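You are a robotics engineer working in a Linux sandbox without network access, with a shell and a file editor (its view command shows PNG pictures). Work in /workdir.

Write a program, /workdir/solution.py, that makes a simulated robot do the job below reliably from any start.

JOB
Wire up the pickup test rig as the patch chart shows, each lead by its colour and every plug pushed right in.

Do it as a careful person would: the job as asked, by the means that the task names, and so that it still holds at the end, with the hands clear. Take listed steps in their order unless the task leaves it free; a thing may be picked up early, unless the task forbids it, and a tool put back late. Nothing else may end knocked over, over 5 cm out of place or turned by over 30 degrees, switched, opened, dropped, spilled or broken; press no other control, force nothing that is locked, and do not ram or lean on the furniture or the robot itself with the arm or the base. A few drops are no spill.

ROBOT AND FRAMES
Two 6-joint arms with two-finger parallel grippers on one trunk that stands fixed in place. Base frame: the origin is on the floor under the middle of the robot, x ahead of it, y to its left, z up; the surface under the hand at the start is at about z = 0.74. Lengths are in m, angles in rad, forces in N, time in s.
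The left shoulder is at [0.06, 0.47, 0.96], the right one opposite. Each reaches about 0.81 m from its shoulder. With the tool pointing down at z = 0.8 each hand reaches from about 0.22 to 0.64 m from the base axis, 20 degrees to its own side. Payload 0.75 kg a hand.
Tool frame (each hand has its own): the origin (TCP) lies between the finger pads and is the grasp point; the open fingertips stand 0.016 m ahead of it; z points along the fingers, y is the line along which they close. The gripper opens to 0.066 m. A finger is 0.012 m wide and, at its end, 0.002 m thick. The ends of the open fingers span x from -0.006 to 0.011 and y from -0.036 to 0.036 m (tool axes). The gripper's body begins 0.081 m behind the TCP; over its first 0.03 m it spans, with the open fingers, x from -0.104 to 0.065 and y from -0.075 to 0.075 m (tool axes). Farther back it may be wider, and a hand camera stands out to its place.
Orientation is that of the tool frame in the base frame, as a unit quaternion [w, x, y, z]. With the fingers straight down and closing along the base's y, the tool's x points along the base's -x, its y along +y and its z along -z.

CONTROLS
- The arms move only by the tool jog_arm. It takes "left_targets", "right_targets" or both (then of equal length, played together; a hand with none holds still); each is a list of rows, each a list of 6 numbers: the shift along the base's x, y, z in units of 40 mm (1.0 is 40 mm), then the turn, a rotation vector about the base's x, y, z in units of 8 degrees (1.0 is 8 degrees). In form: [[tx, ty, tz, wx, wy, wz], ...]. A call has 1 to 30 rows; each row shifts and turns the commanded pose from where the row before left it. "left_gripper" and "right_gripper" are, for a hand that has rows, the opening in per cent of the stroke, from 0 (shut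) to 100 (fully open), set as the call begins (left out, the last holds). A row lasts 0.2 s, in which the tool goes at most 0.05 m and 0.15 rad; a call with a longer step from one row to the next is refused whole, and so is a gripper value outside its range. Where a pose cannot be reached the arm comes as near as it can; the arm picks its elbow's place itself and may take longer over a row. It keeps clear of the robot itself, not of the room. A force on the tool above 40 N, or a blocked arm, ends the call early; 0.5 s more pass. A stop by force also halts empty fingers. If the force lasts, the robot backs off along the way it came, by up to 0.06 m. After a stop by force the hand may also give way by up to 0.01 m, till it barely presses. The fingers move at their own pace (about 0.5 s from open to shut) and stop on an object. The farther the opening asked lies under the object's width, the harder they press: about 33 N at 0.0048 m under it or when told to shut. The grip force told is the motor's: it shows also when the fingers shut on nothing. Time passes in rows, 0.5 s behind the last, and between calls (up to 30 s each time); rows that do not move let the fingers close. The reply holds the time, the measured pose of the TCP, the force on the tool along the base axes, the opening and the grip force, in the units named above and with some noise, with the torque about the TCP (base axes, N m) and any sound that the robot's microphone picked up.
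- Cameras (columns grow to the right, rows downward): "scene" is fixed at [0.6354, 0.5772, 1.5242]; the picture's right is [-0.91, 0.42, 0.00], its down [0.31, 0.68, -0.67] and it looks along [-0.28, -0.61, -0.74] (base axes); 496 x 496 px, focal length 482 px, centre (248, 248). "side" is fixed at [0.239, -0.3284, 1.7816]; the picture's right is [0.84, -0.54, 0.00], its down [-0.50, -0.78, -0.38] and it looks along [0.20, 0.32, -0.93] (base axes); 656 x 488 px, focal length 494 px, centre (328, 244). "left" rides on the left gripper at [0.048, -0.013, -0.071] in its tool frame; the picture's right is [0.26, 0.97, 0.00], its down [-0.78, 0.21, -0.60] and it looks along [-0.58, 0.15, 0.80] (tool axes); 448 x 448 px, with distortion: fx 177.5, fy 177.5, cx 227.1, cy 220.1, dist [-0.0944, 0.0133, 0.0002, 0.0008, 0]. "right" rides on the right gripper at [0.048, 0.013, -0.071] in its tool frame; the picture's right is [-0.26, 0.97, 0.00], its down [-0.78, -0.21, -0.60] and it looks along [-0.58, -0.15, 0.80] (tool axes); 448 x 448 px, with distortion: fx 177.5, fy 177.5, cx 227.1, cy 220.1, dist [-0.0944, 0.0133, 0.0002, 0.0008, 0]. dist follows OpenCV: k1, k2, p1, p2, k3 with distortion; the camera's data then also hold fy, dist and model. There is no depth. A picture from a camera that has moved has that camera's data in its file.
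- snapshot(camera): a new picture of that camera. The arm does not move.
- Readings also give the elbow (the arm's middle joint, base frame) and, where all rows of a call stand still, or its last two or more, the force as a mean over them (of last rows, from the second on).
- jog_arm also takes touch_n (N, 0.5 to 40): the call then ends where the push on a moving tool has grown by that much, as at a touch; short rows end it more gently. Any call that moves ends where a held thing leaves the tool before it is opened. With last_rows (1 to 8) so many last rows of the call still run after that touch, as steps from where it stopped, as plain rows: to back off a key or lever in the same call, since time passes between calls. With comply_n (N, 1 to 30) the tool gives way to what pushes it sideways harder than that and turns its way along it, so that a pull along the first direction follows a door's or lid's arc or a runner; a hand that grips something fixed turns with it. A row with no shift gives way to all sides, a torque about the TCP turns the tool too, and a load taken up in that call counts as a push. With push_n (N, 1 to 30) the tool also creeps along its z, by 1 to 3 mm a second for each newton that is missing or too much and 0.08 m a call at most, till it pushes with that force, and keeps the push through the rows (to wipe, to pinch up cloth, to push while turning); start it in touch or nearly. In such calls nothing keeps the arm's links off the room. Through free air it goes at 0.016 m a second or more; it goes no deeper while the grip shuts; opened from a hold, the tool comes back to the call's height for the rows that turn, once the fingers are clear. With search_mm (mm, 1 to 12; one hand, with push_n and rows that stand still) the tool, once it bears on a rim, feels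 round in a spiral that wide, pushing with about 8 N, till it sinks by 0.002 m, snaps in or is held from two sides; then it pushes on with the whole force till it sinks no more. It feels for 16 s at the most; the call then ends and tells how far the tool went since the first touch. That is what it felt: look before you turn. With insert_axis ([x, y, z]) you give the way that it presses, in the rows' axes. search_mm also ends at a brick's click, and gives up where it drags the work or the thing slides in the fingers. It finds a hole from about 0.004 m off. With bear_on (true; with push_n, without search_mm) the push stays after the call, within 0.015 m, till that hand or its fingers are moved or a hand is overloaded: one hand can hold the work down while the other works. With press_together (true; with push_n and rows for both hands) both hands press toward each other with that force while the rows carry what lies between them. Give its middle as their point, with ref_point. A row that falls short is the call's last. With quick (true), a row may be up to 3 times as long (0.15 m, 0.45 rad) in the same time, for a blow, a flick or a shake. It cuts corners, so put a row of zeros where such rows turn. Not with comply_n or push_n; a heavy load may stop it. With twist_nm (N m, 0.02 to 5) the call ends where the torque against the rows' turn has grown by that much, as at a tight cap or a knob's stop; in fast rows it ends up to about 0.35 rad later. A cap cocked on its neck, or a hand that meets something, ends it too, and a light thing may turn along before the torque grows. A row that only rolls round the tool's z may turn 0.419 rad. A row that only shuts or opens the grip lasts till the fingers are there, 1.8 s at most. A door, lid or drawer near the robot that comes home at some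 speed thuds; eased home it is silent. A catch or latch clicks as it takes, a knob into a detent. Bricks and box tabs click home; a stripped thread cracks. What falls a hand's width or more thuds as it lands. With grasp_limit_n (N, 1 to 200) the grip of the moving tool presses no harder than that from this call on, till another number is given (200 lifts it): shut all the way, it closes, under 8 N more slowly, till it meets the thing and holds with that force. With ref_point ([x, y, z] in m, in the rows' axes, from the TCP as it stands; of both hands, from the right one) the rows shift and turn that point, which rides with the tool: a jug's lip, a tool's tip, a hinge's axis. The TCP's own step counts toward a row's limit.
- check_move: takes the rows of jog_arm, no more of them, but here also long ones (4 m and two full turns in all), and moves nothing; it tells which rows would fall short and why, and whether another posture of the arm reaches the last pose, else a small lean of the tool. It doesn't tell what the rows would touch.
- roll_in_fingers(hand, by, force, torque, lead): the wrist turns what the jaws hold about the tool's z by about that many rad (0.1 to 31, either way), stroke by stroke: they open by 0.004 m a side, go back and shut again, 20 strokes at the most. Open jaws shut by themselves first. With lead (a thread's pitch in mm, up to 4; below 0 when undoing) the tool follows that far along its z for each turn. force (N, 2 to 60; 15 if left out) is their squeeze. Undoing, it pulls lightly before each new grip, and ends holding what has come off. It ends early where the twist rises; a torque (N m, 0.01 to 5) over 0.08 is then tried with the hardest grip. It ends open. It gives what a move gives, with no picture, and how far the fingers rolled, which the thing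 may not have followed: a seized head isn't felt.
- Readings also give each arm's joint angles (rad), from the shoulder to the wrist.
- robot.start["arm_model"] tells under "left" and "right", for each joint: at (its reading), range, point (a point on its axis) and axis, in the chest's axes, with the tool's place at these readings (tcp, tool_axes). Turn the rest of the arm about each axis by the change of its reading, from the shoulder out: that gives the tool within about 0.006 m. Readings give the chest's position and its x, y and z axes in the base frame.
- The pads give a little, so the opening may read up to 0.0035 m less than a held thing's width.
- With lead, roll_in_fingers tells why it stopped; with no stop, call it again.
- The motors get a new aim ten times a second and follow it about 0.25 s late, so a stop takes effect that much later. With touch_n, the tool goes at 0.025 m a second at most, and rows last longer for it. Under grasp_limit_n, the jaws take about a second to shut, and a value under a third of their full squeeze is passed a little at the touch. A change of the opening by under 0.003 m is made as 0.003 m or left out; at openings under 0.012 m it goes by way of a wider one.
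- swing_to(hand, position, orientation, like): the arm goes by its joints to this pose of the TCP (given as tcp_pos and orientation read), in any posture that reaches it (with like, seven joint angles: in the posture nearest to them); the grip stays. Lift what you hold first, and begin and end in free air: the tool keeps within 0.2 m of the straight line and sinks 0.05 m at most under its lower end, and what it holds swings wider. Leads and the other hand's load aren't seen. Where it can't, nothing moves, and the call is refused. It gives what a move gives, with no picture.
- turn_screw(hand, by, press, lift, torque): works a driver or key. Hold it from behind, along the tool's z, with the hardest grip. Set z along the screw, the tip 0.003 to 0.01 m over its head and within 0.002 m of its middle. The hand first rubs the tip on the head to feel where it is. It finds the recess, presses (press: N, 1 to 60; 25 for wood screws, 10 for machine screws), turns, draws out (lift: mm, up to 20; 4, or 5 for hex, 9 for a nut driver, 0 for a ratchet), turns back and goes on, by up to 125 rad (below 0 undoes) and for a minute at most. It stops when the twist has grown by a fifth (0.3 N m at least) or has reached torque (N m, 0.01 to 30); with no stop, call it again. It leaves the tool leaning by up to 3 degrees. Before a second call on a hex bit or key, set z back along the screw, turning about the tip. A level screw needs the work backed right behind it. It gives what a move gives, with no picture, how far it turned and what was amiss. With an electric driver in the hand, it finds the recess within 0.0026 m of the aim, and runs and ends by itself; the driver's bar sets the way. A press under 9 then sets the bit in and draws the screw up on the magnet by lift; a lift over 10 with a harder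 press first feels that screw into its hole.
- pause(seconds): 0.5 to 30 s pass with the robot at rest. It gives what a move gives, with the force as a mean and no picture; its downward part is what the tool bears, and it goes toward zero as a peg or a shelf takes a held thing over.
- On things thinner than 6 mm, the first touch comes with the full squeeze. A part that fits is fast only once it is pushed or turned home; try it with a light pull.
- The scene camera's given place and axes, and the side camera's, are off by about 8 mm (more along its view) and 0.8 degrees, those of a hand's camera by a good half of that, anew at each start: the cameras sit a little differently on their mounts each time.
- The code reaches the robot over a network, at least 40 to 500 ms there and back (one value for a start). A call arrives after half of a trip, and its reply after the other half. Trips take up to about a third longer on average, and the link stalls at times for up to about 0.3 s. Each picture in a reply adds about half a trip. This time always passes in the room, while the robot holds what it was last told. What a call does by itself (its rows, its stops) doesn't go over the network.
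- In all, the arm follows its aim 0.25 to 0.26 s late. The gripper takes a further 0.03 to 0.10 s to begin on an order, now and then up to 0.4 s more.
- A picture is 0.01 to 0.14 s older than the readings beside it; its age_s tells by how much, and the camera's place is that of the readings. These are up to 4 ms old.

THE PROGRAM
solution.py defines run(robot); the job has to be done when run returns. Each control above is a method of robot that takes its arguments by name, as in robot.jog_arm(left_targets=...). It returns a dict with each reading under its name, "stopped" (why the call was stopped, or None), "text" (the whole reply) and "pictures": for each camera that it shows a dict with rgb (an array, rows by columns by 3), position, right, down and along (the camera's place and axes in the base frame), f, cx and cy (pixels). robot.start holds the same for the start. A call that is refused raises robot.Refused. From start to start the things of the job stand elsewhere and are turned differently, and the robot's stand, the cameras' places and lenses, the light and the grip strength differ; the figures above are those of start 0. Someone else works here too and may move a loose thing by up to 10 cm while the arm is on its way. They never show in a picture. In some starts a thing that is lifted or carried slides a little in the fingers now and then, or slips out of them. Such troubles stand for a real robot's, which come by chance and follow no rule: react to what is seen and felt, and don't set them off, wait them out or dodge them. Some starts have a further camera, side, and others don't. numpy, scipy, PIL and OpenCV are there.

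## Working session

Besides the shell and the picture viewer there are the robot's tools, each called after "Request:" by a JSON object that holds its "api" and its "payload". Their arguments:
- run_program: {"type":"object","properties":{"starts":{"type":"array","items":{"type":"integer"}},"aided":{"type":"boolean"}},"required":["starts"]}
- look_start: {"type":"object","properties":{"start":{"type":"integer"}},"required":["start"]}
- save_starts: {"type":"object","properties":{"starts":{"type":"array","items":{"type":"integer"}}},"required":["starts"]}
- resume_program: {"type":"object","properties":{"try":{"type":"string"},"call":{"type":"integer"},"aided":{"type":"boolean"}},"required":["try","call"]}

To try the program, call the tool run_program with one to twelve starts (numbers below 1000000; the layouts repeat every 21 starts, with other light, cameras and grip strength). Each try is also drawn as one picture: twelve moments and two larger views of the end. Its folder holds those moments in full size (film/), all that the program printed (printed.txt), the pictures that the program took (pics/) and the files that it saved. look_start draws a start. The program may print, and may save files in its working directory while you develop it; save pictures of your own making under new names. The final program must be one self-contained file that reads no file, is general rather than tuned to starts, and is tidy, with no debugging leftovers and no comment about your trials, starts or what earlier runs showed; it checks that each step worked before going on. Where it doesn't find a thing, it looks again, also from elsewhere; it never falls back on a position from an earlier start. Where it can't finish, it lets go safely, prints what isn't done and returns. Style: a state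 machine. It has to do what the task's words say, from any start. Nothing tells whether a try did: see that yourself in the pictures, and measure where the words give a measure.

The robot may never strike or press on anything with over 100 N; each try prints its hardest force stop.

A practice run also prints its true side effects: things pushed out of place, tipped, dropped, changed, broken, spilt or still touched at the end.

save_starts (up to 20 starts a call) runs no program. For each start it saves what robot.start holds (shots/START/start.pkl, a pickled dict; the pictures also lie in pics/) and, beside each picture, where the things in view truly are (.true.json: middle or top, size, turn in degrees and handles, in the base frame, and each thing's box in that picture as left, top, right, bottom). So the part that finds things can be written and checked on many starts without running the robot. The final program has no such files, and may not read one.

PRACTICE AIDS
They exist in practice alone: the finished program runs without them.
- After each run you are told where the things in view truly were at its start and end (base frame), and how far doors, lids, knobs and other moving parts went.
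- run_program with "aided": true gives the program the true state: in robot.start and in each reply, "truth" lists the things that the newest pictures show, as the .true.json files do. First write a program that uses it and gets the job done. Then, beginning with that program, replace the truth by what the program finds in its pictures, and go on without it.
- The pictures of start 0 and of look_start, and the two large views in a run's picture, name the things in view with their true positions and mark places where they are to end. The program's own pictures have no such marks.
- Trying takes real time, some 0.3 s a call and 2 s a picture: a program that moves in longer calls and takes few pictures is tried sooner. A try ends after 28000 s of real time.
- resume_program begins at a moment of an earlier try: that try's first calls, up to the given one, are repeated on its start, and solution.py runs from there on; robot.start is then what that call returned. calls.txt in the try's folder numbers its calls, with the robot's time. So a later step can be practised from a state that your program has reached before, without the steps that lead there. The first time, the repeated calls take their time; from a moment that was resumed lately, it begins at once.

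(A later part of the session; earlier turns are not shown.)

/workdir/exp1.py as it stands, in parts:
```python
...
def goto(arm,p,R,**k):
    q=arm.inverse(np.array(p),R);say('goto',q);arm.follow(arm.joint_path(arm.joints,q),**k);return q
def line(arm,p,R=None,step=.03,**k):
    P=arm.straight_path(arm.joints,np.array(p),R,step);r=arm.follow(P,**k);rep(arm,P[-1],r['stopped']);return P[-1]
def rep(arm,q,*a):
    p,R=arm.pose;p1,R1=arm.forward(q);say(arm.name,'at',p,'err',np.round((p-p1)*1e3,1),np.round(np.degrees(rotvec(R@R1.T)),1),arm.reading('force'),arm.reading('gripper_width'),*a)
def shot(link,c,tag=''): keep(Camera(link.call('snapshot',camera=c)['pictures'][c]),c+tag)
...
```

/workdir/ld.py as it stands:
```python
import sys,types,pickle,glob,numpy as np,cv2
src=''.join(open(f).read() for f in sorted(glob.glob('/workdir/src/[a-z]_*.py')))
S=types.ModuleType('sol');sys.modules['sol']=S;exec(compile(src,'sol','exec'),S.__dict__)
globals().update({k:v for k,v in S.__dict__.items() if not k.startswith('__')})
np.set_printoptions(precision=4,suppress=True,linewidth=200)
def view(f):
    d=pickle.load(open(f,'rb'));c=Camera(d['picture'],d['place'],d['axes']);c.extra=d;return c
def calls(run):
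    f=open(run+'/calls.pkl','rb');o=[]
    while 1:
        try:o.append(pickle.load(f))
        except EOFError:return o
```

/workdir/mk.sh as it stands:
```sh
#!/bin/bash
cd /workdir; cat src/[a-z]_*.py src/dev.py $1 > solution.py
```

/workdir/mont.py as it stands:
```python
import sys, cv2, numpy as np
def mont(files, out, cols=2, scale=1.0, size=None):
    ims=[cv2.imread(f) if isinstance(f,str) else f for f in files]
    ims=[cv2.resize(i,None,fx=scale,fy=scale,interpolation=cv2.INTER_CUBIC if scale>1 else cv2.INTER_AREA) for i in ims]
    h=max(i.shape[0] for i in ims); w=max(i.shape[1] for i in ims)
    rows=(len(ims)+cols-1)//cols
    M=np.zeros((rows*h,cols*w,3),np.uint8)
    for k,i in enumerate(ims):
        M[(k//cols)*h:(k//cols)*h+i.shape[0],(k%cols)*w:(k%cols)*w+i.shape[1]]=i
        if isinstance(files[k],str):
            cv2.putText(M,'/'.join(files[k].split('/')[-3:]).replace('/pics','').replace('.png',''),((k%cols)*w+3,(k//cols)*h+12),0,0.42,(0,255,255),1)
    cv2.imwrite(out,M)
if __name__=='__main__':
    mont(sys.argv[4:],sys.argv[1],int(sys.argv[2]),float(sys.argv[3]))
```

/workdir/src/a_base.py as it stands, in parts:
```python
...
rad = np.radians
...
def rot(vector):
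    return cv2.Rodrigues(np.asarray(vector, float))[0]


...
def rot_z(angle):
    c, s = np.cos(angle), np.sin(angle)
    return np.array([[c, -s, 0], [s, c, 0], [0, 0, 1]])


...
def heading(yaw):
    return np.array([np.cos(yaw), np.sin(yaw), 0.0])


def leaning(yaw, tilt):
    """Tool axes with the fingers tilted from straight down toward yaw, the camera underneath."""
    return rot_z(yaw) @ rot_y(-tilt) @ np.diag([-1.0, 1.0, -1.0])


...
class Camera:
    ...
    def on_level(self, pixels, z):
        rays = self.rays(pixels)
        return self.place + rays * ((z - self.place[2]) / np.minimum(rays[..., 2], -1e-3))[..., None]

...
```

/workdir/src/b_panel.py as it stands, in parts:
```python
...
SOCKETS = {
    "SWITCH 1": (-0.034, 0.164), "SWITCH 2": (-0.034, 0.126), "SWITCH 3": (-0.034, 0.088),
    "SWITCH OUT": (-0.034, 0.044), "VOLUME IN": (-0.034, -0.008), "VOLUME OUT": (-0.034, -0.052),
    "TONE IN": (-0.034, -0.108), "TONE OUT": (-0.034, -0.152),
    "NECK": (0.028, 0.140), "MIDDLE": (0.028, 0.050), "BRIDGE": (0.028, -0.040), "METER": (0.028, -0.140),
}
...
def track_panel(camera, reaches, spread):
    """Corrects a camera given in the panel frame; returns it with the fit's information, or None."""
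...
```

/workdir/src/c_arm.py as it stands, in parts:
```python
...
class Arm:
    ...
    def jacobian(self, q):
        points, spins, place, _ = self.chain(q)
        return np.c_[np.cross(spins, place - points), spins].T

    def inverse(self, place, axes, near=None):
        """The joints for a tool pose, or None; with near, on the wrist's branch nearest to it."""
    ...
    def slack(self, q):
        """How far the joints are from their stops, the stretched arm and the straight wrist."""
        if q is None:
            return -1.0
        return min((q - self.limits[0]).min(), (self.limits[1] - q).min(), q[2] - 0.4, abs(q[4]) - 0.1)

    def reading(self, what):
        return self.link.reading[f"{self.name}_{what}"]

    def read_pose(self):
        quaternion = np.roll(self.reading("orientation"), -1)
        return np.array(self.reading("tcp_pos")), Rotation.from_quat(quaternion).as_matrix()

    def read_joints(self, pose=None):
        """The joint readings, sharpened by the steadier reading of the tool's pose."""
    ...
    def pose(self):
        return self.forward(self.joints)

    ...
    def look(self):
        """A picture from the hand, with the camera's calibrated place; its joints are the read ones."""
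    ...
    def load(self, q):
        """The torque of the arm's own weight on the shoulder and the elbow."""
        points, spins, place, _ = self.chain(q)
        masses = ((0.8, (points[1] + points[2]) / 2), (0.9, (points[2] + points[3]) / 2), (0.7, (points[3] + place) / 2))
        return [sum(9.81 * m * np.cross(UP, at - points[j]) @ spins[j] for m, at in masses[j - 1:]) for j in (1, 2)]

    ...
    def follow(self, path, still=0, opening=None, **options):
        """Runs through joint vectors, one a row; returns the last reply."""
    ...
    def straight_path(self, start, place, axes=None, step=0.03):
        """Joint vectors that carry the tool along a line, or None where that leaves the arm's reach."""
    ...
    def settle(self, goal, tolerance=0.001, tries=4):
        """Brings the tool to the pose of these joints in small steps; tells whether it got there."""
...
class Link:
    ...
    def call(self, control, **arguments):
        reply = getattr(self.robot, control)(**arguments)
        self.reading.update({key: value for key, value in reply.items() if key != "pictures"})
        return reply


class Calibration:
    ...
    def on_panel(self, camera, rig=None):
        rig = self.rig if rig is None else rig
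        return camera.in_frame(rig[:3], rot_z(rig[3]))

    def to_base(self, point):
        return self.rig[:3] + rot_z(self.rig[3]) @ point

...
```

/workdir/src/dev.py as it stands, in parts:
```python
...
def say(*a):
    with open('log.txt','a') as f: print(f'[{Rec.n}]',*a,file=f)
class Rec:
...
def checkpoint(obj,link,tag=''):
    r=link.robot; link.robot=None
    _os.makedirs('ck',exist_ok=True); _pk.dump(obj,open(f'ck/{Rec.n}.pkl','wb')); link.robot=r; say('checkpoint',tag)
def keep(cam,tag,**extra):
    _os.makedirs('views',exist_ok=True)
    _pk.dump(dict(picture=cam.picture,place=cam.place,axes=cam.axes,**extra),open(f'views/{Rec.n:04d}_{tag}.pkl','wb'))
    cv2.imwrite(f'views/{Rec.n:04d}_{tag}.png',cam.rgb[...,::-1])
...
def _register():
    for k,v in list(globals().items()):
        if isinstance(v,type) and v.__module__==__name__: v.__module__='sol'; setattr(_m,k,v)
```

View /workdir/v/a.png

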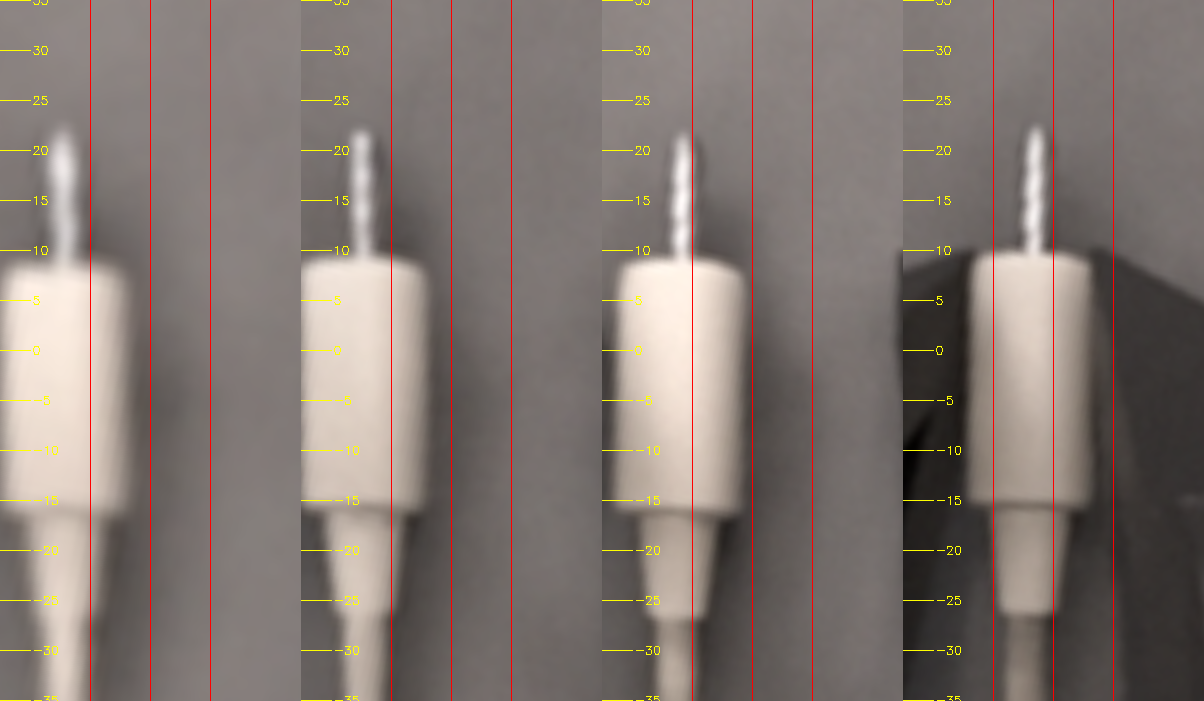

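```bash
cd /workdir && cat > t2.py <<'E'
from ld import *
for n,name,k,r in calls('runs/008_start0'):
    if 'truth' in r and name=='snapshot':
        print(n,k,[(t['name'][:3],t['centre'],t.get('yaw'),t.get('tilt')) for t in r['truth'] if t['name'] in('white plug','green plug')])
E
python t2.py; cat runs/008_start0/printed.txt | head
```

```text
3 {'camera': 'right'} [('whi', [0.394, -0.352, 0.746], 98.0, 90), ('whi', [0.433, -0.346, 0.746], 98.0, 90), ('gre', [0.503, -0.363, 0.746], 98.0, 90), ('gre', [0.543, -0.356, 0.746], 99.0, 90)]
5 {'camera': 'right'} [('whi', [0.394, -0.352, 0.746], 98.0, 90), ('whi', [0.433, -0.346, 0.746], 98.0, 90), ('gre', [0.503, -0.363, 0.746], 98.0, 90), ('gre', [0.543, -0.356, 0.746], 99.0, 90)]
7 {'camera': 'right'} [('whi', [0.394, -0.352, 0.746], 98.0, 90), ('whi', [0.433, -0.346, 0.746], 98.0, 90), ('gre', [0.503, -0.363, 0.746], 98.0, 90), ('gre', [0.543, -0.356, 0.746], 99.0, 90)]
9 {'camera': 'right'} [('whi', [0.394, -0.352, 0.746], 98.0, 90), ('whi', [0.433, -0.346, 0.746], 98.0, 90), ('gre', [0.503, -0.363, 0.746], 98.0, 90), ('gre', [0.543, -0.356, 0.746], 99.0, 90)]
11 {'camera': 'right'} [('whi', [0.394, -0.352, 0.746], 98.0, 90), ('whi', [0.433, -0.346, 0.746], 98.0, 90), ('gre', [0.503, -0.363, 0.746], 98.0, 90), ('gre', [0.543, -0.356, 0.746], 99.0, 90)]
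13 {'camera': 'right'} [('whi', [0.394, -0.352, 0.746], 98.0, 90), ('whi', [0.433, -0.346, 0.746], 98.0, 90), ('gre', [0.503, -0.363, 0.746], 98.0, 90), ('gre', [0.543, -0.356, 0.746], 99.0, 90)]
15 {'camera': 'right'} [('whi', [0.394, -0.352, 0.746], 98.0, 90), ('whi', [0.433, -0.346, 0.746], 98.0, 90), ('gre', [0.503, -0.363, 0.746], 98.0, 90), ('gre', [0.543, -0.356, 0.746], 99.0, 90)]
17 {'camera': 'right'} [('whi', [0.394, -0.352, 0.746], 98.0, 90), ('whi', [0.433, -0.346, 0.746], 98.0, 90), ('gre', [0.503, -0.363, 0.746], 98.0, 90), ('gre', [0.543, -0.356, 0.746], 99.0, 90)]
20 {'camera': 'left'} [('whi', [0.394, -0.352, 0.746], 98.0, 90), ('whi', [0.433, -0.346, 0.746], 98.0, 90), ('gre', [0.503, -0.363, 0.746], 98.0, 90), ('gre', [0.543, -0.356, 0.746], 99.0, 90)]
22 {'camera': 'left'} [('whi', [0.394, -0.352, 0.746], 98.0, 90), ('whi', [0.433, -0.346, 0.746], 98.0, 90), ('gre', [0.503, -0.363, 0.746], 98.0, 90), ('gre', [0.543, -0.356, 0.746], 99.0, 90)]
24 {'camera': 'left'} [('whi', [0.394, -0.352, 0.746], 98.0, 90), ('whi', [0.433, -0.346, 0.746], 98.0, 90), ('gre', [0.503, -0.363, 0.746], 98.0, 90), ('gre', [0.543, -0.356, 0.746], 99.0, 90)]
26 {'camera': 'left'} [('whi', [0.394, -0.352, 0.746], 98.0, 90), ('whi', [0.433, -0.346, 0.746], 98.0, 90), ('gre', [0.503, -0.363, 0.746], 98.0, 90), ('gre', [0.543, -0.356, 0.746], 99.0, 90)]
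28 {'camera': 'left'} [('whi', [0.394, -0.352, 0.746], 98.0, 90), ('whi', [0.433, -0.346, 0.746], 98.0, 90), ('gre', [0.503, -0.363, 0.746], 98.0, 90), ('gre', [0.543, -0.356, 0.746], 99.0, 90)]
30 {'camera': 'left'} [('whi', [0.394, -0.352, 0.746], 98.0, 90), ('whi', [0.433, -0.346, 0.746], 98.0, 90), ('gre', [0.503, -0.363, 0.746], 98.0, 90), ('gre', [0.543, -0.356, 0.746], 99.0, 90)]
32 {'camera': 'left'} [('whi', [0.394, -0.352, 0.746], 98.0, 90), ('whi', [0.433, -0.346, 0.746], 98.0, 90), ('gre', [0.503, -0.363, 0.746], 98.0, 90), ('gre', [0.543, -0.356, 0.746], 99.0, 90)]
34 {'camera': 'left'} [('whi', [0.394, -0.352, 0.746], 98.0, 90), ('whi', [0.433, -0.346, 0.746], 98.0, 90), ('gre', [0.503, -0.363, 0.746], 98.0, 90), ('gre', [0.543, -0.356, 0.746], 99.0, 90)]
37 {'camera': 'right'} [('whi', [0.394, -0.352, 0.746], 98.0, 90), ('whi', [0.433, -0.346, 0.746], 98.0, 90), ('gre', [0.503, -0.363, 0.746], 98.0, 90), ('gre', [0.543, -0.356, 0.746], 99.0, 90)]
39 {'camera': 'right'} [('whi', [0.394, -0.352, 0.746], 98.0, 90), ('whi', [0.433, -0.346, 0.746], 98.0, 90), ('gre', [0.503, -0.363, 0.746], 98.0, 90), ('gre', [0.543, -0.356, 0.746], 99.0, 90)]
44 {'camera': 'right'} [('whi', [0.395, -0.352, 0.746], 103.0, 90), ('whi', [0.433, -0.346, 0.746], 131.0, 90), ('gre', [0.503, -0.363, 0.746], 98.0, 90), ('gre', [0.543, -0.356, 0.746], 99.0, 90)]
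46 {'camera': 'right'} [('whi', [0.395, -0.352, 0.746], 103.0, 90), ('whi', [0.433, -0.346, 0.746], 131.0, 90), ('gre', [0.503, -0.363, 0.746], 98.0, 90), ('gre', [0.543, -0.356, 0.746], 99.0, 90)]
48 {'camera': 'right'} [('whi', [0.4, -0.351, 0.746], -7.0, 90), ('whi', [0.433, -0.346, 0.746], 146.0, 90), ('gre', [0.503, -0.363, 0.746], 98.0, 90), ('gre', [0.543, -0.356, 0.746], 99.0, 90)]
50 {'camera': 'right'} [('whi', [0.405, -0.353, 0.81], 161.0, 90), ('whi', [0.438, -0.345, 0.746], 9.0, 89), ('gre', [0.503, -0.363, 0.746], 98.0, 90), ('gre', [0.543, -0.356, 0.746], 99.0, 90)]
51 {'camera': 'side'} [('whi', [0.405, -0.353, 0.81], 161.0, 90), ('whi', [0.438, -0.345, 0.746], 9.0, 89), ('gre', [0.503, -0.363, 0.746], 98.0, 90), ('gre', [0.543, -0.356, 0.746], 99.0, 90)]
52 {'camera': 'scene'} [('whi', [0.405, -0.353, 0.81], 162.0, 90), ('whi', [0.438, -0.345, 0.746], 9.0, 89), ('gre', [0.503, -0.363, 0.746], 98.0, 90), ('gre', [0.543, -0.356, 0.746], 99.0, 90)]
54 {'camera': 'side'} [('whi', [0.405, -0.35, 0.909], -173.0, 90), ('whi', [0.439, -0.356, 0.753], 7.0, 59), ('gre', [0.503, -0.363, 0.746], 98.0, 90), ('gre', [0.543, -0.356, 0.746], 99.0, 90)]
55 {'camera': 'scene'} [('whi', [0.405, -0.35, 0.91], -173.0, 90), ('whi', [0.44, -0.358, 0.754], 8.0, 58), ('gre', [0.503, -0.363, 0.746], 98.0, 90), ('gre', [0.543, -0.356, 0.746], 99.0, 90)]
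56 {'camera': 'left'} [('whi', [0.405, -0.35, 0.91], -173.0, 90), ('whi', [0.44, -0.358, 0.754], 8.0, 58), ('gre', [0.503, -0.363, 0.746], 98.0, 90), ('gre', [0.543, -0.356, 0.746], 99.0, 90)]
58 {'camera': 'right'} [('whi', [0.347, -0.196, 0.947], -170.0, 2), ('whi', [0.356, -0.105, 0.822], 116.0, 21), ('gre', [0.503, -0.363, 0.746], 98.0, 90), ('gre', [0.543, -0.356, 0.746], 99.0, 90)]
59 {'camera': 'side'} [('whi', [0.347, -0.196, 0.947], -170.0, 2), ('whi', [0.415, -0.218, 0.792], 70.0, 16), ('gre', [0.503, -0.363, 0.746], 98.0, 90), ('gre', [0.543, -0.356, 0.746], 99.0, 90)]
60 {'camera': 'scene'} [('whi', [0.347, -0.196, 0.947], -170.0, 1), ('whi', [0.356, -0.121, 0.799], 103.0, 18), ('gre', [0.503, -0.363, 0.746], 98.0, 90), ('gre', [0.543, -0.356, 0.746], 99.0, 90)]
61 {'camera': 'left'} [('whi', [0.347, -0.196, 0.947], -170.0, 1), ('whi', [0.408, -0.205, 0.783], 78.0, 11), ('gre', [0.503, -0.363, 0.746], 98.0, 90), ('gre', [0.543, -0.356, 0.746], 99.0, 90)]
63 {'camera': 'left'} [('whi', [0.344, -0.093, 1.042], -170.0, 1), ('whi', [0.369, -0.042, 0.875], 90.0, 10), ('gre', [0.503, -0.363, 0.746], 98.0, 90), ('gre', [0.543, -0.356, 0.746], 99.0, 90)]
64 {'camera': 'scene'} [('whi', [0.344, -0.093, 1.042], -170.0, 1), ('whi', [0.38, -0.084, 0.869], 85.0, 8), ('gre', [0.503, -0.363, 0.746], 98.0, 90), ('gre', [0.543, -0.356, 0.746], 99.0, 90)]
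```

```bash
cd /workdir && cat >> src/dev.py <<'E'
def restore(robot,path):
    _register()
    obj=_pk.load(open(path,'rb')); link=obj[0]; link.robot=Rec(robot); Rec.n=int(_os.path.basename(path)[:-4]); return obj
E
sed -n '1,/^def run/p' exp1.py | head -n -1 > explib.py
cat explib.py > exp2.py; cat >> exp2.py <<'E'
def tr(link,name='white plug'): say('truth',[(t['centre'],t['tilt']) for t in link.reading.get('truth',[]) if t['name']==name])
def run(robot):
    link,L,R,cal,T=restore(robot,'/workdir/runs/008_start0/ck/48.pkl')
    p,A=R.pose
    cam=R.look()
    tip=cam.on_level(np.array([225.,160.]),.746);a=A.T@heading(rad(98));t=(tip-p)@A;say('tip',t,'axis',a)
    line(R,p+[0,0,.06],A)
    goto(L,[.35,.2,.92],leaning(rad(-50),rad(35))@rot_z(np.pi))
    B=leaning(rad(30),rad(50))
    s=cal.to_base(np.r_[SOCKETS['SWITCH 2'],0])
    goto(R,[.31,-.25,.88],leaning(rad(30),rad(50)));tr(link)
    line(R,[.33,-.05,.88],B);shot(link,'side');tr(link)
    q=line(R,s+[0,0,.04]-B@t,B);keep(R.look(),'high');tr(link)
    q=line(R,s+[0,0,.006]-B@t,B,step=.008);R.settle(q,.0006);rep(R,q);cam=R.look();keep(cam,'low',pose=R.pose,t=t);keep(L.look(),'L');tr(link)
    f=track_panel(cal.on_panel(cam),(5,),(.003,.02));say('track',f and (f[0].place-cal.on_panel(cam).place))
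    checkpoint((link,L,R,cal,T,t),link)
    r=link.call('jog_arm',right_targets=[[0]*6]*3,push_n=20,search_mm=4,insert_axis=[0,0,-1]);say(r['text']);rep(R,q)
    keep(R.look(),'in',pose=R.pose);keep(L.look(),'L');tr(link)
    checkpoint((link,L,R,cal,T,t),link)
E
./mk.sh exp2.py
```

```text
(no output)
```

Request:
{"api": "resume_program", "payload": {"try": "008_start0", "call": 48, "aided": true}}

```text
start 0: the program ran to its end; ended at 141 s after 16 calls; force stops 0; side effects: white patch a is still touched; picture: runs/009_start0/film.png
truly, at the start (base frame, m): red patch lead middle [0.343, 0.244, 0.743]; red plug middle [0.291, 0.176, 0.746], turned 67.0 degrees; red plug middle [0.328, 0.16, 0.746], turned 66.0 degrees; white patch lead middle [0.425, -0.431, 0.743]; white plug middle [0.394, -0.352, 0.746], turned 98.0 degrees; white plug middle [0.433, -0.346, 0.746], turned 98.0 degrees; blue patch lead middle [0.405, 0.277, 0.743]; blue plug middle [0.372, 0.197, 0.746], turned 82.0 degrees; blue plug middle [0.412, 0.191, 0.746], turned 81.0 degrees; green patch lead middle [0.535, -0.442, 0.743]; green plug middle [0.503, -0.363, 0.746], turned 98.0 degrees; green plug middle [0.543, -0.356, 0.746], turned 99.0 degrees; yellow patch lead middle [0.567, 0.285, 0.743]; yellow plug middle [0.56, 0.2, 0.746], turned 99.0 degrees; yellow plug middle [0.6, 0.206, 0.746], turned 98.0 degrees; purple patch lead middle [0.674, -0.419, 0.743]
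truly, at the end (base frame, m): red patch lead middle [0.343, 0.244, 0.743]; red plug middle [0.291, 0.176, 0.746], turned 67.0 degrees; red plug middle [0.328, 0.16, 0.746], turned 66.0 degrees; white patch lead middle [0.4, 0.091, 0.835]; white plug middle [0.435, 0.054, 0.805], turned -147.0 degrees; white plug middle [0.363, 0.035, 0.757], turned -170.0 degrees; blue patch lead middle [0.405, 0.277, 0.743]; blue plug middle [0.372, 0.197, 0.746], turned 82.0 degrees; blue plug middle [0.412, 0.191, 0.746], turned 81.0 degrees; green patch lead middle [0.535, -0.442, 0.743]; green plug middle [0.503, -0.363, 0.746], turned 98.0 degrees; green plug middle [0.543, -0.356, 0.746], turned 99.0 degrees; yellow patch lead middle [0.567, 0.285, 0.743]; yellow plug middle [0.56, 0.2, 0.746], turned 99.0 degrees; yellow plug middle [0.6, 0.206, 0.746], turned 98.0 degrees; purple patch lead middle [0.674, -0.419, 0.743]
```

```bash
cd /workdir && cat runs/009_start0/log.txt | cut -c1-400; python mont.py v/a.png 3 1.3 runs/009_start0/views/*.png
```

```text
[49] tip [0.0153 0.0009 0.0253] axis [0.7656 0.0001 0.6433]
[50] right at [ 0.3957 -0.3588  0.8191] err [ 2.3 -0.2  3.6] [ 0.  -0.4  0.4] [6.5, -0.2, -6.5] 0.0108 None
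[50] goto [ 0.7    -0.057   2.2685  0.2996  0.3403  2.7163]
[51] goto [ 0.8847 -0.1004  2.6941 -2.3678  0.3976  2.6465]
[52] truth [([0.333, -0.244, 0.878], 1), ([0.336, -0.199, 0.763], 16)]
[53] right at [ 0.3285 -0.0508  0.8748] err [-1.5 -0.8 -5.2] [-0.7  0.2  0.5] [-2.7, -8.0, 2.4] 0.0108 None
[54] truth [([0.343, -0.042, 0.869], 1), ([0.332, -0.017, 0.762], 25)]
[55] right at [0.4192 0.0432 0.8477] err [-0.6 -1.6 -2.2] [ 0.4  0.1 -0.6] [-4.9, -11.1, 1.9] 0.0108 None
[56] truth [([0.432, 0.051, 0.842], 1), ([0.364, 0.033, 0.758], 42)]
[57] right at [0.4212 0.0454 0.8149] err [ 1.4  0.6 -1. ] [-0.3  0.  -0.1] [-3.6, -8.6, 4.4] 0.0108 None
[59] right at [0.4202 0.0448 0.8161] err [0.3 0.  0.2] [0.1 0.1 0.1] [3.6, 10.3, -6.2] 0.0108
[61] truth [([0.433, 0.053, 0.811], 1), ([0.363, 0.035, 0.757], 48)]
[61] track [-0.0003 -0.0003 -0.0005]
[61] checkpoint 
[62] clock: 140.0
left_tcp_pos: [0.3514, 0.2, 0.9162]
left_orientation: [0.105, 0.841, -0.45, 0.281]
left_force: [1.9, -2.5, -1.6]
left_mean force: [2.37, -2.18, -2.06]
left_ft_torque: [0.01, 0.04, 0.0]
left_gripper_width: 0.066
left_grasp_force: 0.0
left_joint angles: [0.705, -0.047, 0.0, 2.272, 0.265, 0.319, 2.637]
left_elbow: [0.0951, 0.4411, 1.2619]
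right_tcp_pos: [0.4152, 0.053, 0.8054]
right_orientation: [0.426, -0.217, 0.865, 0.149]
right_force: [5.0, 14.5, 5.6]
right_mean force: [-0.68, -0.58, 9.63]
right_ft_torque: [0.29, -0.17, 0.0]
right_gripper_width: 0.0108
right_grasp_force: 33.3
right_joint angles: [1.101, 0.824, 0.0, 1.461, -1.595, 0.41, 2.012]
right_elbow: [0.178, -0.2381, 1.12]
right joints allow a turn about the tool's z of: [1.047, -5.061]
the right tool went since the first touch: [-0.0017, -0.0019, -0.0037]
chest position: [-0.0001, 0.0, 0.9601]
chest axes: [[1.0, 0.0, 0.0001], [0.0, 1.0, -0.0002], [-0.0001, 0.0002, 1.0]]
[62] right at [0.4222 0.0467 0.8065] err [ 2.4  1.9 -9.3] [ 3.9 -3.1 -0.8] [5.0, 14.5, 5.6] 0.0108
[64] truth [([0.435, 0.054, 0.805], 10), ([0.363, 0.035, 0.757], 48)]
[64] checkpoint 
```

View /workdir/v/a.png

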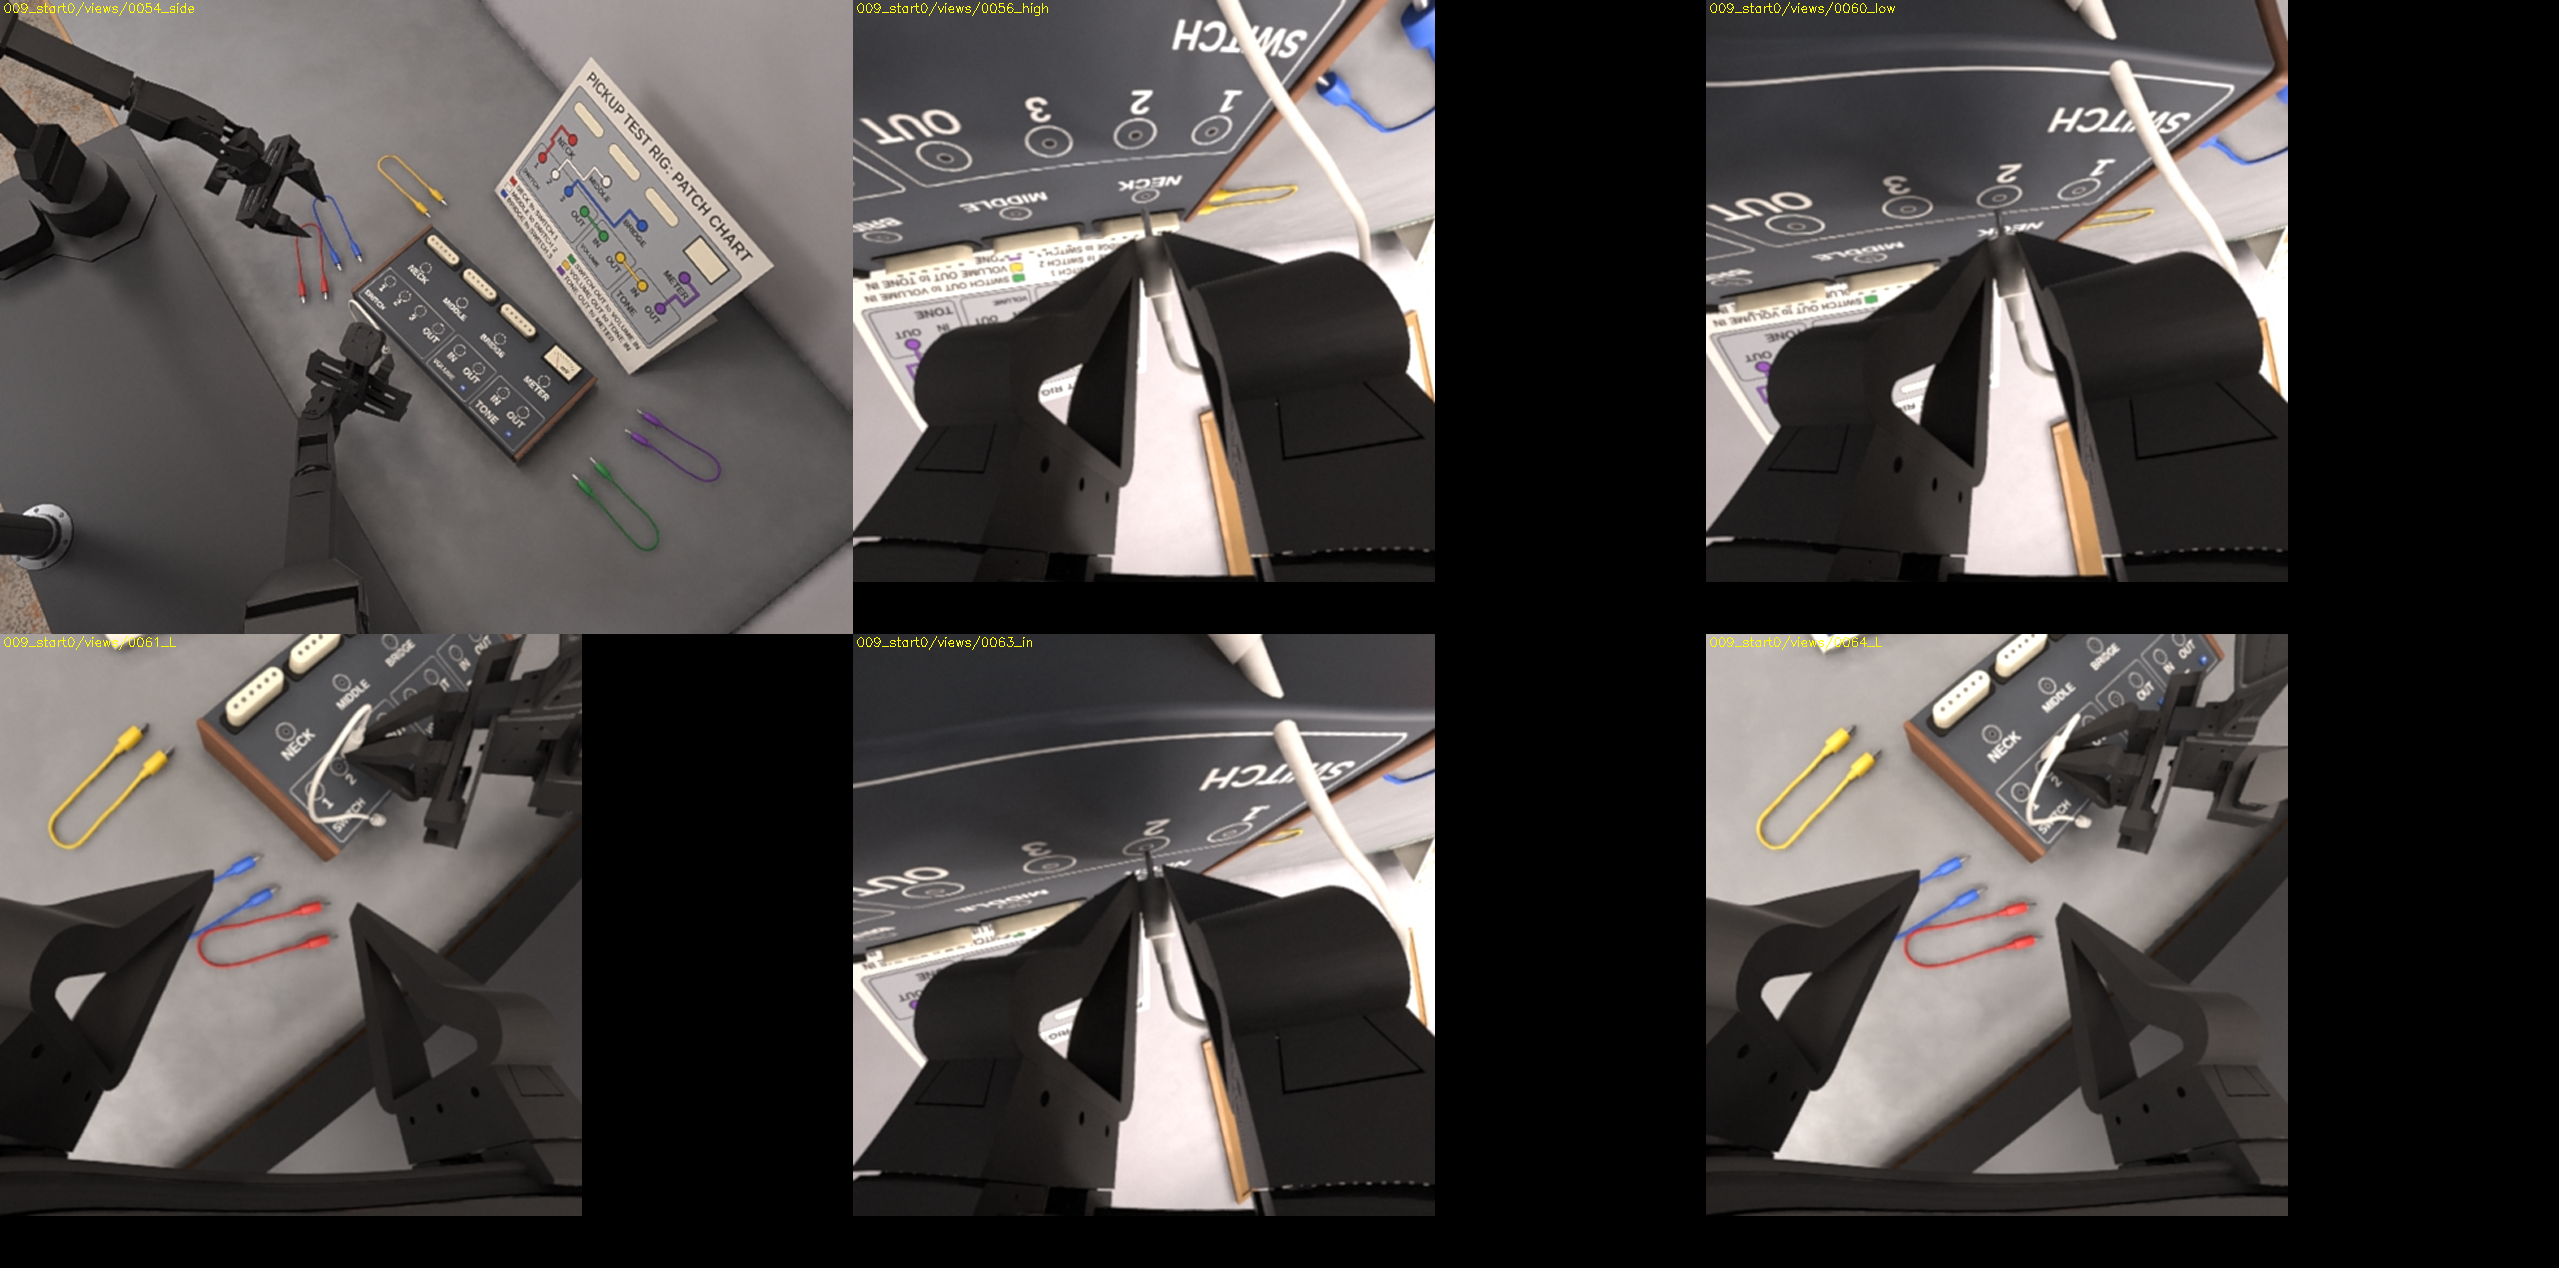

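```bash
cd /workdir && cat > t1.py <<'E'
from ld import *
ims=[]
for n in ('008_start0/views/0048_shut','009_start0/views/0056_high','009_start0/views/0060_low','009_start0/views/0063_in'):
    c=view(f'runs/{n}.pkl')
    im=(255*(c.rgb[130:290,195:265,::-1]/255.)**.6).astype(np.uint8)
    ims.append(cv2.resize(im,None,fx=6,fy=6,interpolation=cv2.INTER_CUBIC))
cv2.imwrite('v/a.png',np.hstack(ims))
E
python t1.py; cat > t3.py <<'E'
from ld import *
import copy
link,L,R,cal,T=pickle.load(open('runs/008_start0/ck/35.pkl','rb'))
st=pickle.load(open('shots/0/start.pkl','rb'))
from scipy.spatial.transform import Rotation as Ro
D=[]
for arm in (L,R):
    link.reading.update(st);p,A=arm.read_pose()
    for n,name,k,r in calls('runs/008_start0'):
        if name!='jog_arm':continue
        link.reading.update(r)
        rows=k.get(arm.name+'_targets')
        if rows is None: continue
        if r['stopped']:break
        for w in rows: p=p+np.array(w[:3])*.04;A=rot(np.array(w[3:])*rad(8))@A
        q=arm.read_joints();qc=arm.inverse(p,A,q)
        tau=arm.jacobian(q).T@np.r_[arm.reading('force'),arm.reading('ft_torque')]
        D.append((qc-q,tau));print(n,arm.name[0],np.round((qc-q)*1e3,1),np.round(tau,2))
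print(st['arm_model']['right']['range'])
E
python t3.py
```

```text
1 l [ 12.6  -4.5  22.8 -13.1 -19.7  15.3] [ 0.25 -0.27 -2.47  0.22 -1.15 -0.01]
19 l [  2.1  23.2 -45.3  -4.3  17.8   0.8] [-0.75  2.54  5.25  0.14  3.93  0.03]
21 l [  2.3  22.  -41.5   3.9  22.9   4.5] [-0.63  2.21  4.83 -0.2   3.74 -0.06]
23 l [  2.2  17.5 -39.2   2.9  18.6  -5.4] [-1.56  0.24  2.25  0.18  2.51  0.03]
25 l [  3.5 -37.   11.6 -22.4 -31.   15.6] [-0.46  0.78 -2.47  0.06 -1.86 -0.05]
27 l [ -2.6 -16.5 -27.4   8.6  18.4  -3.6] [ 0.33  0.97 -0.84  0.09 -1.32  0.02]
29 l [  2.7  -8.2  17.5 -18.2 -37.6   1.9] [0.4  1.95 4.62 0.02 3.12 0.01]
31 l [ -8.3 -22.6 -16.8  18.8   3.2 -11.1] [-0.42  0.02 -3.02 -0.2  -2.57  0.01]
33 l [  7.3  20.2 -39.9 -17.5   8.8   9.6] [-0.54  1.22  4.23  0.1   3.34  0.07]
35 l [ 13.8 -17.9   6.5 -47.4 -15.7  48.5] [-0.26  0.08 -2.86 -0.08 -1.57 -0.02]
2 r [ 2.1 17.2 -4.6 -9.4 -1.7  9.1] [ 0.17 -1.32 -1.3   0.09 -0.29  0.07]
4 r [-0.3 19.  -7.6 -0.3  4.   2.8] [-0.04 -0.93 -0.53 -0.13 -0.21 -0.05]
6 r [  0.6  16.1 -11.2  -1.2   0.2   1.7] [ 0.   -1.99 -2.02 -0.43 -0.39  0.05]
8 r [  6.  -33.3  12.7 -10.8 -35.4   4.4] [-0.29  0.36 -2.94  0.33 -1.53 -0.04]
10 r [ -2.4  17.7 -26.7   7.6   7.3  -4.8] [-0.68  0.44  3.44  0.65  2.    0.01]
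12 r [  3.4  -4.7  14.5 -13.  -40.8   6.5] [ 0.56  1.16  4.01 -0.03  2.5  -0.  ]
14 r [-12.8 -22.6  -6.5  21.5   0.6 -15.2] [ 0.07  0.45 -2.55  0.07 -2.4  -0.  ]
16 r [  7.4 -24.6  -3.4 -21.1  -4.8  19.1] [-0.01  0.16 -2.94 -0.   -2.    0.01]
18 r [-8.3 -9.2 15.9 -6.3 -5.6 -0.4] [ 0.03 -0.15 -2.78  0.1  -2.    0.01]
36 r [ -7.2  36.   -5.1  19.9  -2.7 -24.6] [-0.35 -1.29 -1.7   0.42 -0.09 -0.09]
38 r [ -4.1  38.7 -23.2   5.8  10.5 -14.1] [ 0.08 -1.41 -1.13  0.38  0.37 -0.06]
40 r [ -2.5  37.6 -33.7   4.7  11.  -18.2] [ 0.6   0.63  3.07 -0.81  1.5  -0.01]
41 r [-10.4  34.3 -31.9   8.9  11.6 -23.5] [ 0.78  0.08  2.5  -0.47  1.58  0.05]
42 r [ -9.1   2.8 -18.4   6.4  12.6 -22.2] [-1.1   0.5  -2.62  0.44 -1.64 -0.01]
43 r [ -3.1  34.9 -17.9   4.4  17.4 -16.2] [ 0.01 -1.1  -0.76  0.31 -0.07  0.04]
[[-3.05433, 3.05433], [-1.81514, 1.22173], [0.0, 0.0], [0.03491, 3.10669], [-3.05433, 3.05433], [-1.8326, 2.19911], [-3.05433, 3.05433]]
```

View /workdir/v/a.png

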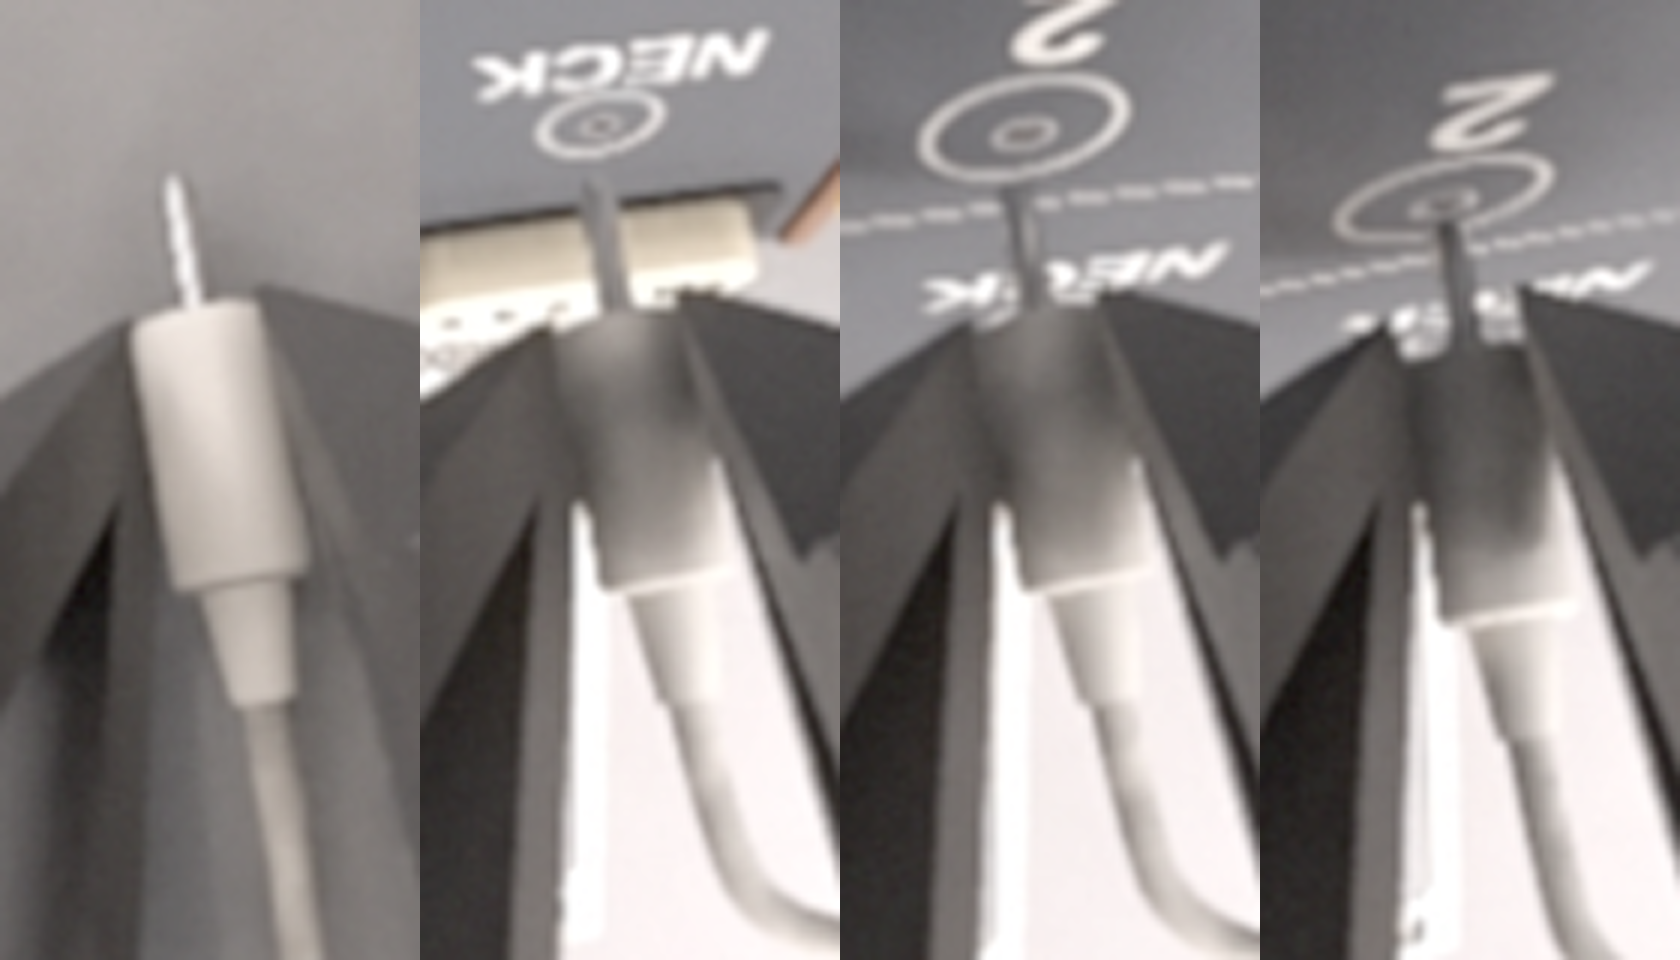

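```bash
cd /workdir && cat explib.py > exp3.py; cat >> exp3.py <<'E'
def run(robot):
    link,L,R,cal,T=restore(robot,'/workdir/runs/008_start0/ck/35.pkl')
    goto(L,[.25,.4,1.0],leaning(0,0))
    D=[]
    for p,yaw,tilt,roll in (([.30,-.15,.755],110,40,np.pi),([.30,-.2,.755],-10,40,np.pi),([.30,-.15,.755],50,10,0),([.30,-.15,.755],50,65,np.pi)):
        A=leaning(rad(yaw),rad(tilt))
        if roll and R.slack(R.inverse(np.array(p),A@rot_z(roll)))>.1:A=A@rot_z(roll)
        p=np.array(p)
        goto(R,p+[0,0,.06],A,opening=0)
        q=line(R,p+[0,0,.008],A)
        R.follow(R.straight_path(R.joints,p-[0,0,.015],A,.002),touch_n=3)
        E=[];c=np.zeros(3)
        for d in [(0,0,0)]+[(0,0,-8)]*6+[(0,0,8)]*2+[(0,0,-8)]*2+[(0,0,48)]:
            r=link.call('jog_arm',right_targets=[[*np.array(d)/80,0,0,0]]*2+[[0]*6]*4);c=c+d
            E.append((c,R.read_joints(),r.get('right_mean force'),r['right_ft_torque']));say(c,R.joints,R.pose[0],E[-1][2:],r['stopped'])
        D.append(E)
        line(R,p+[0,0,.08],A)
    _pk.dump(D,open('D.pkl','wb'))
E
./mk.sh exp3.py
```

```text
(no output)
```

Request:
{"api": "resume_program", "payload": {"try": "008_start0", "call": 35}}

```text
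start 0: the program ran to its end; ended at 211 s after 67 calls; force stops 5, the hardest at 47 N; side effects: none; picture: runs/010_start0/film.png
truly, at the start (base frame, m): red patch lead middle [0.343, 0.244, 0.743]; red plug middle [0.291, 0.176, 0.746], turned 67.0 degrees; red plug middle [0.328, 0.16, 0.746], turned 66.0 degrees; white patch lead middle [0.425, -0.431, 0.743]; white plug middle [0.394, -0.352, 0.746], turned 98.0 degrees; white plug middle [0.433, -0.346, 0.746], turned 98.0 degrees; blue patch lead middle [0.405, 0.277, 0.743]; blue plug middle [0.372, 0.197, 0.746], turned 82.0 degrees; blue plug middle [0.412, 0.191, 0.746], turned 81.0 degrees; green patch lead middle [0.535, -0.442, 0.743]; green plug middle [0.503, -0.363, 0.746], turned 98.0 degrees; green plug middle [0.543, -0.356, 0.746], turned 99.0 degrees; yellow patch lead middle [0.567, 0.285, 0.743]; yellow plug middle [0.56, 0.2, 0.746], turned 99.0 degrees; yellow plug middle [0.6, 0.206, 0.746], turned 98.0 degrees; purple patch lead middle [0.674, -0.419, 0.743]
truly, at the end (base frame, m): red patch lead middle [0.343, 0.244, 0.743]; red plug middle [0.291, 0.176, 0.746], turned 67.0 degrees; red plug middle [0.328, 0.16, 0.746], turned 66.0 degrees; white patch lead middle [0.425, -0.431, 0.743]; white plug middle [0.394, -0.352, 0.746], turned 98.0 degrees; white plug middle [0.433, -0.346, 0.746], turned 98.0 degrees; blue patch lead middle [0.405, 0.277, 0.743]; blue plug middle [0.372, 0.197, 0.746], turned 82.0 degrees; blue plug middle [0.412, 0.191, 0.746], turned 81.0 degrees; green patch lead middle [0.535, -0.442, 0.743]; green plug middle [0.503, -0.363, 0.746], turned 98.0 degrees; green plug middle [0.543, -0.356, 0.746], turned 99.0 degrees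; yellow patch lead middle [0.567, 0.285, 0.743]; yellow plug middle [0.56, 0.2, 0.746], turned 99.0 degrees; yellow plug middle [0.6, 0.206, 0.746], turned 98.0 degrees; purple patch lead middle [0.674, -0.419, 0.743]
```

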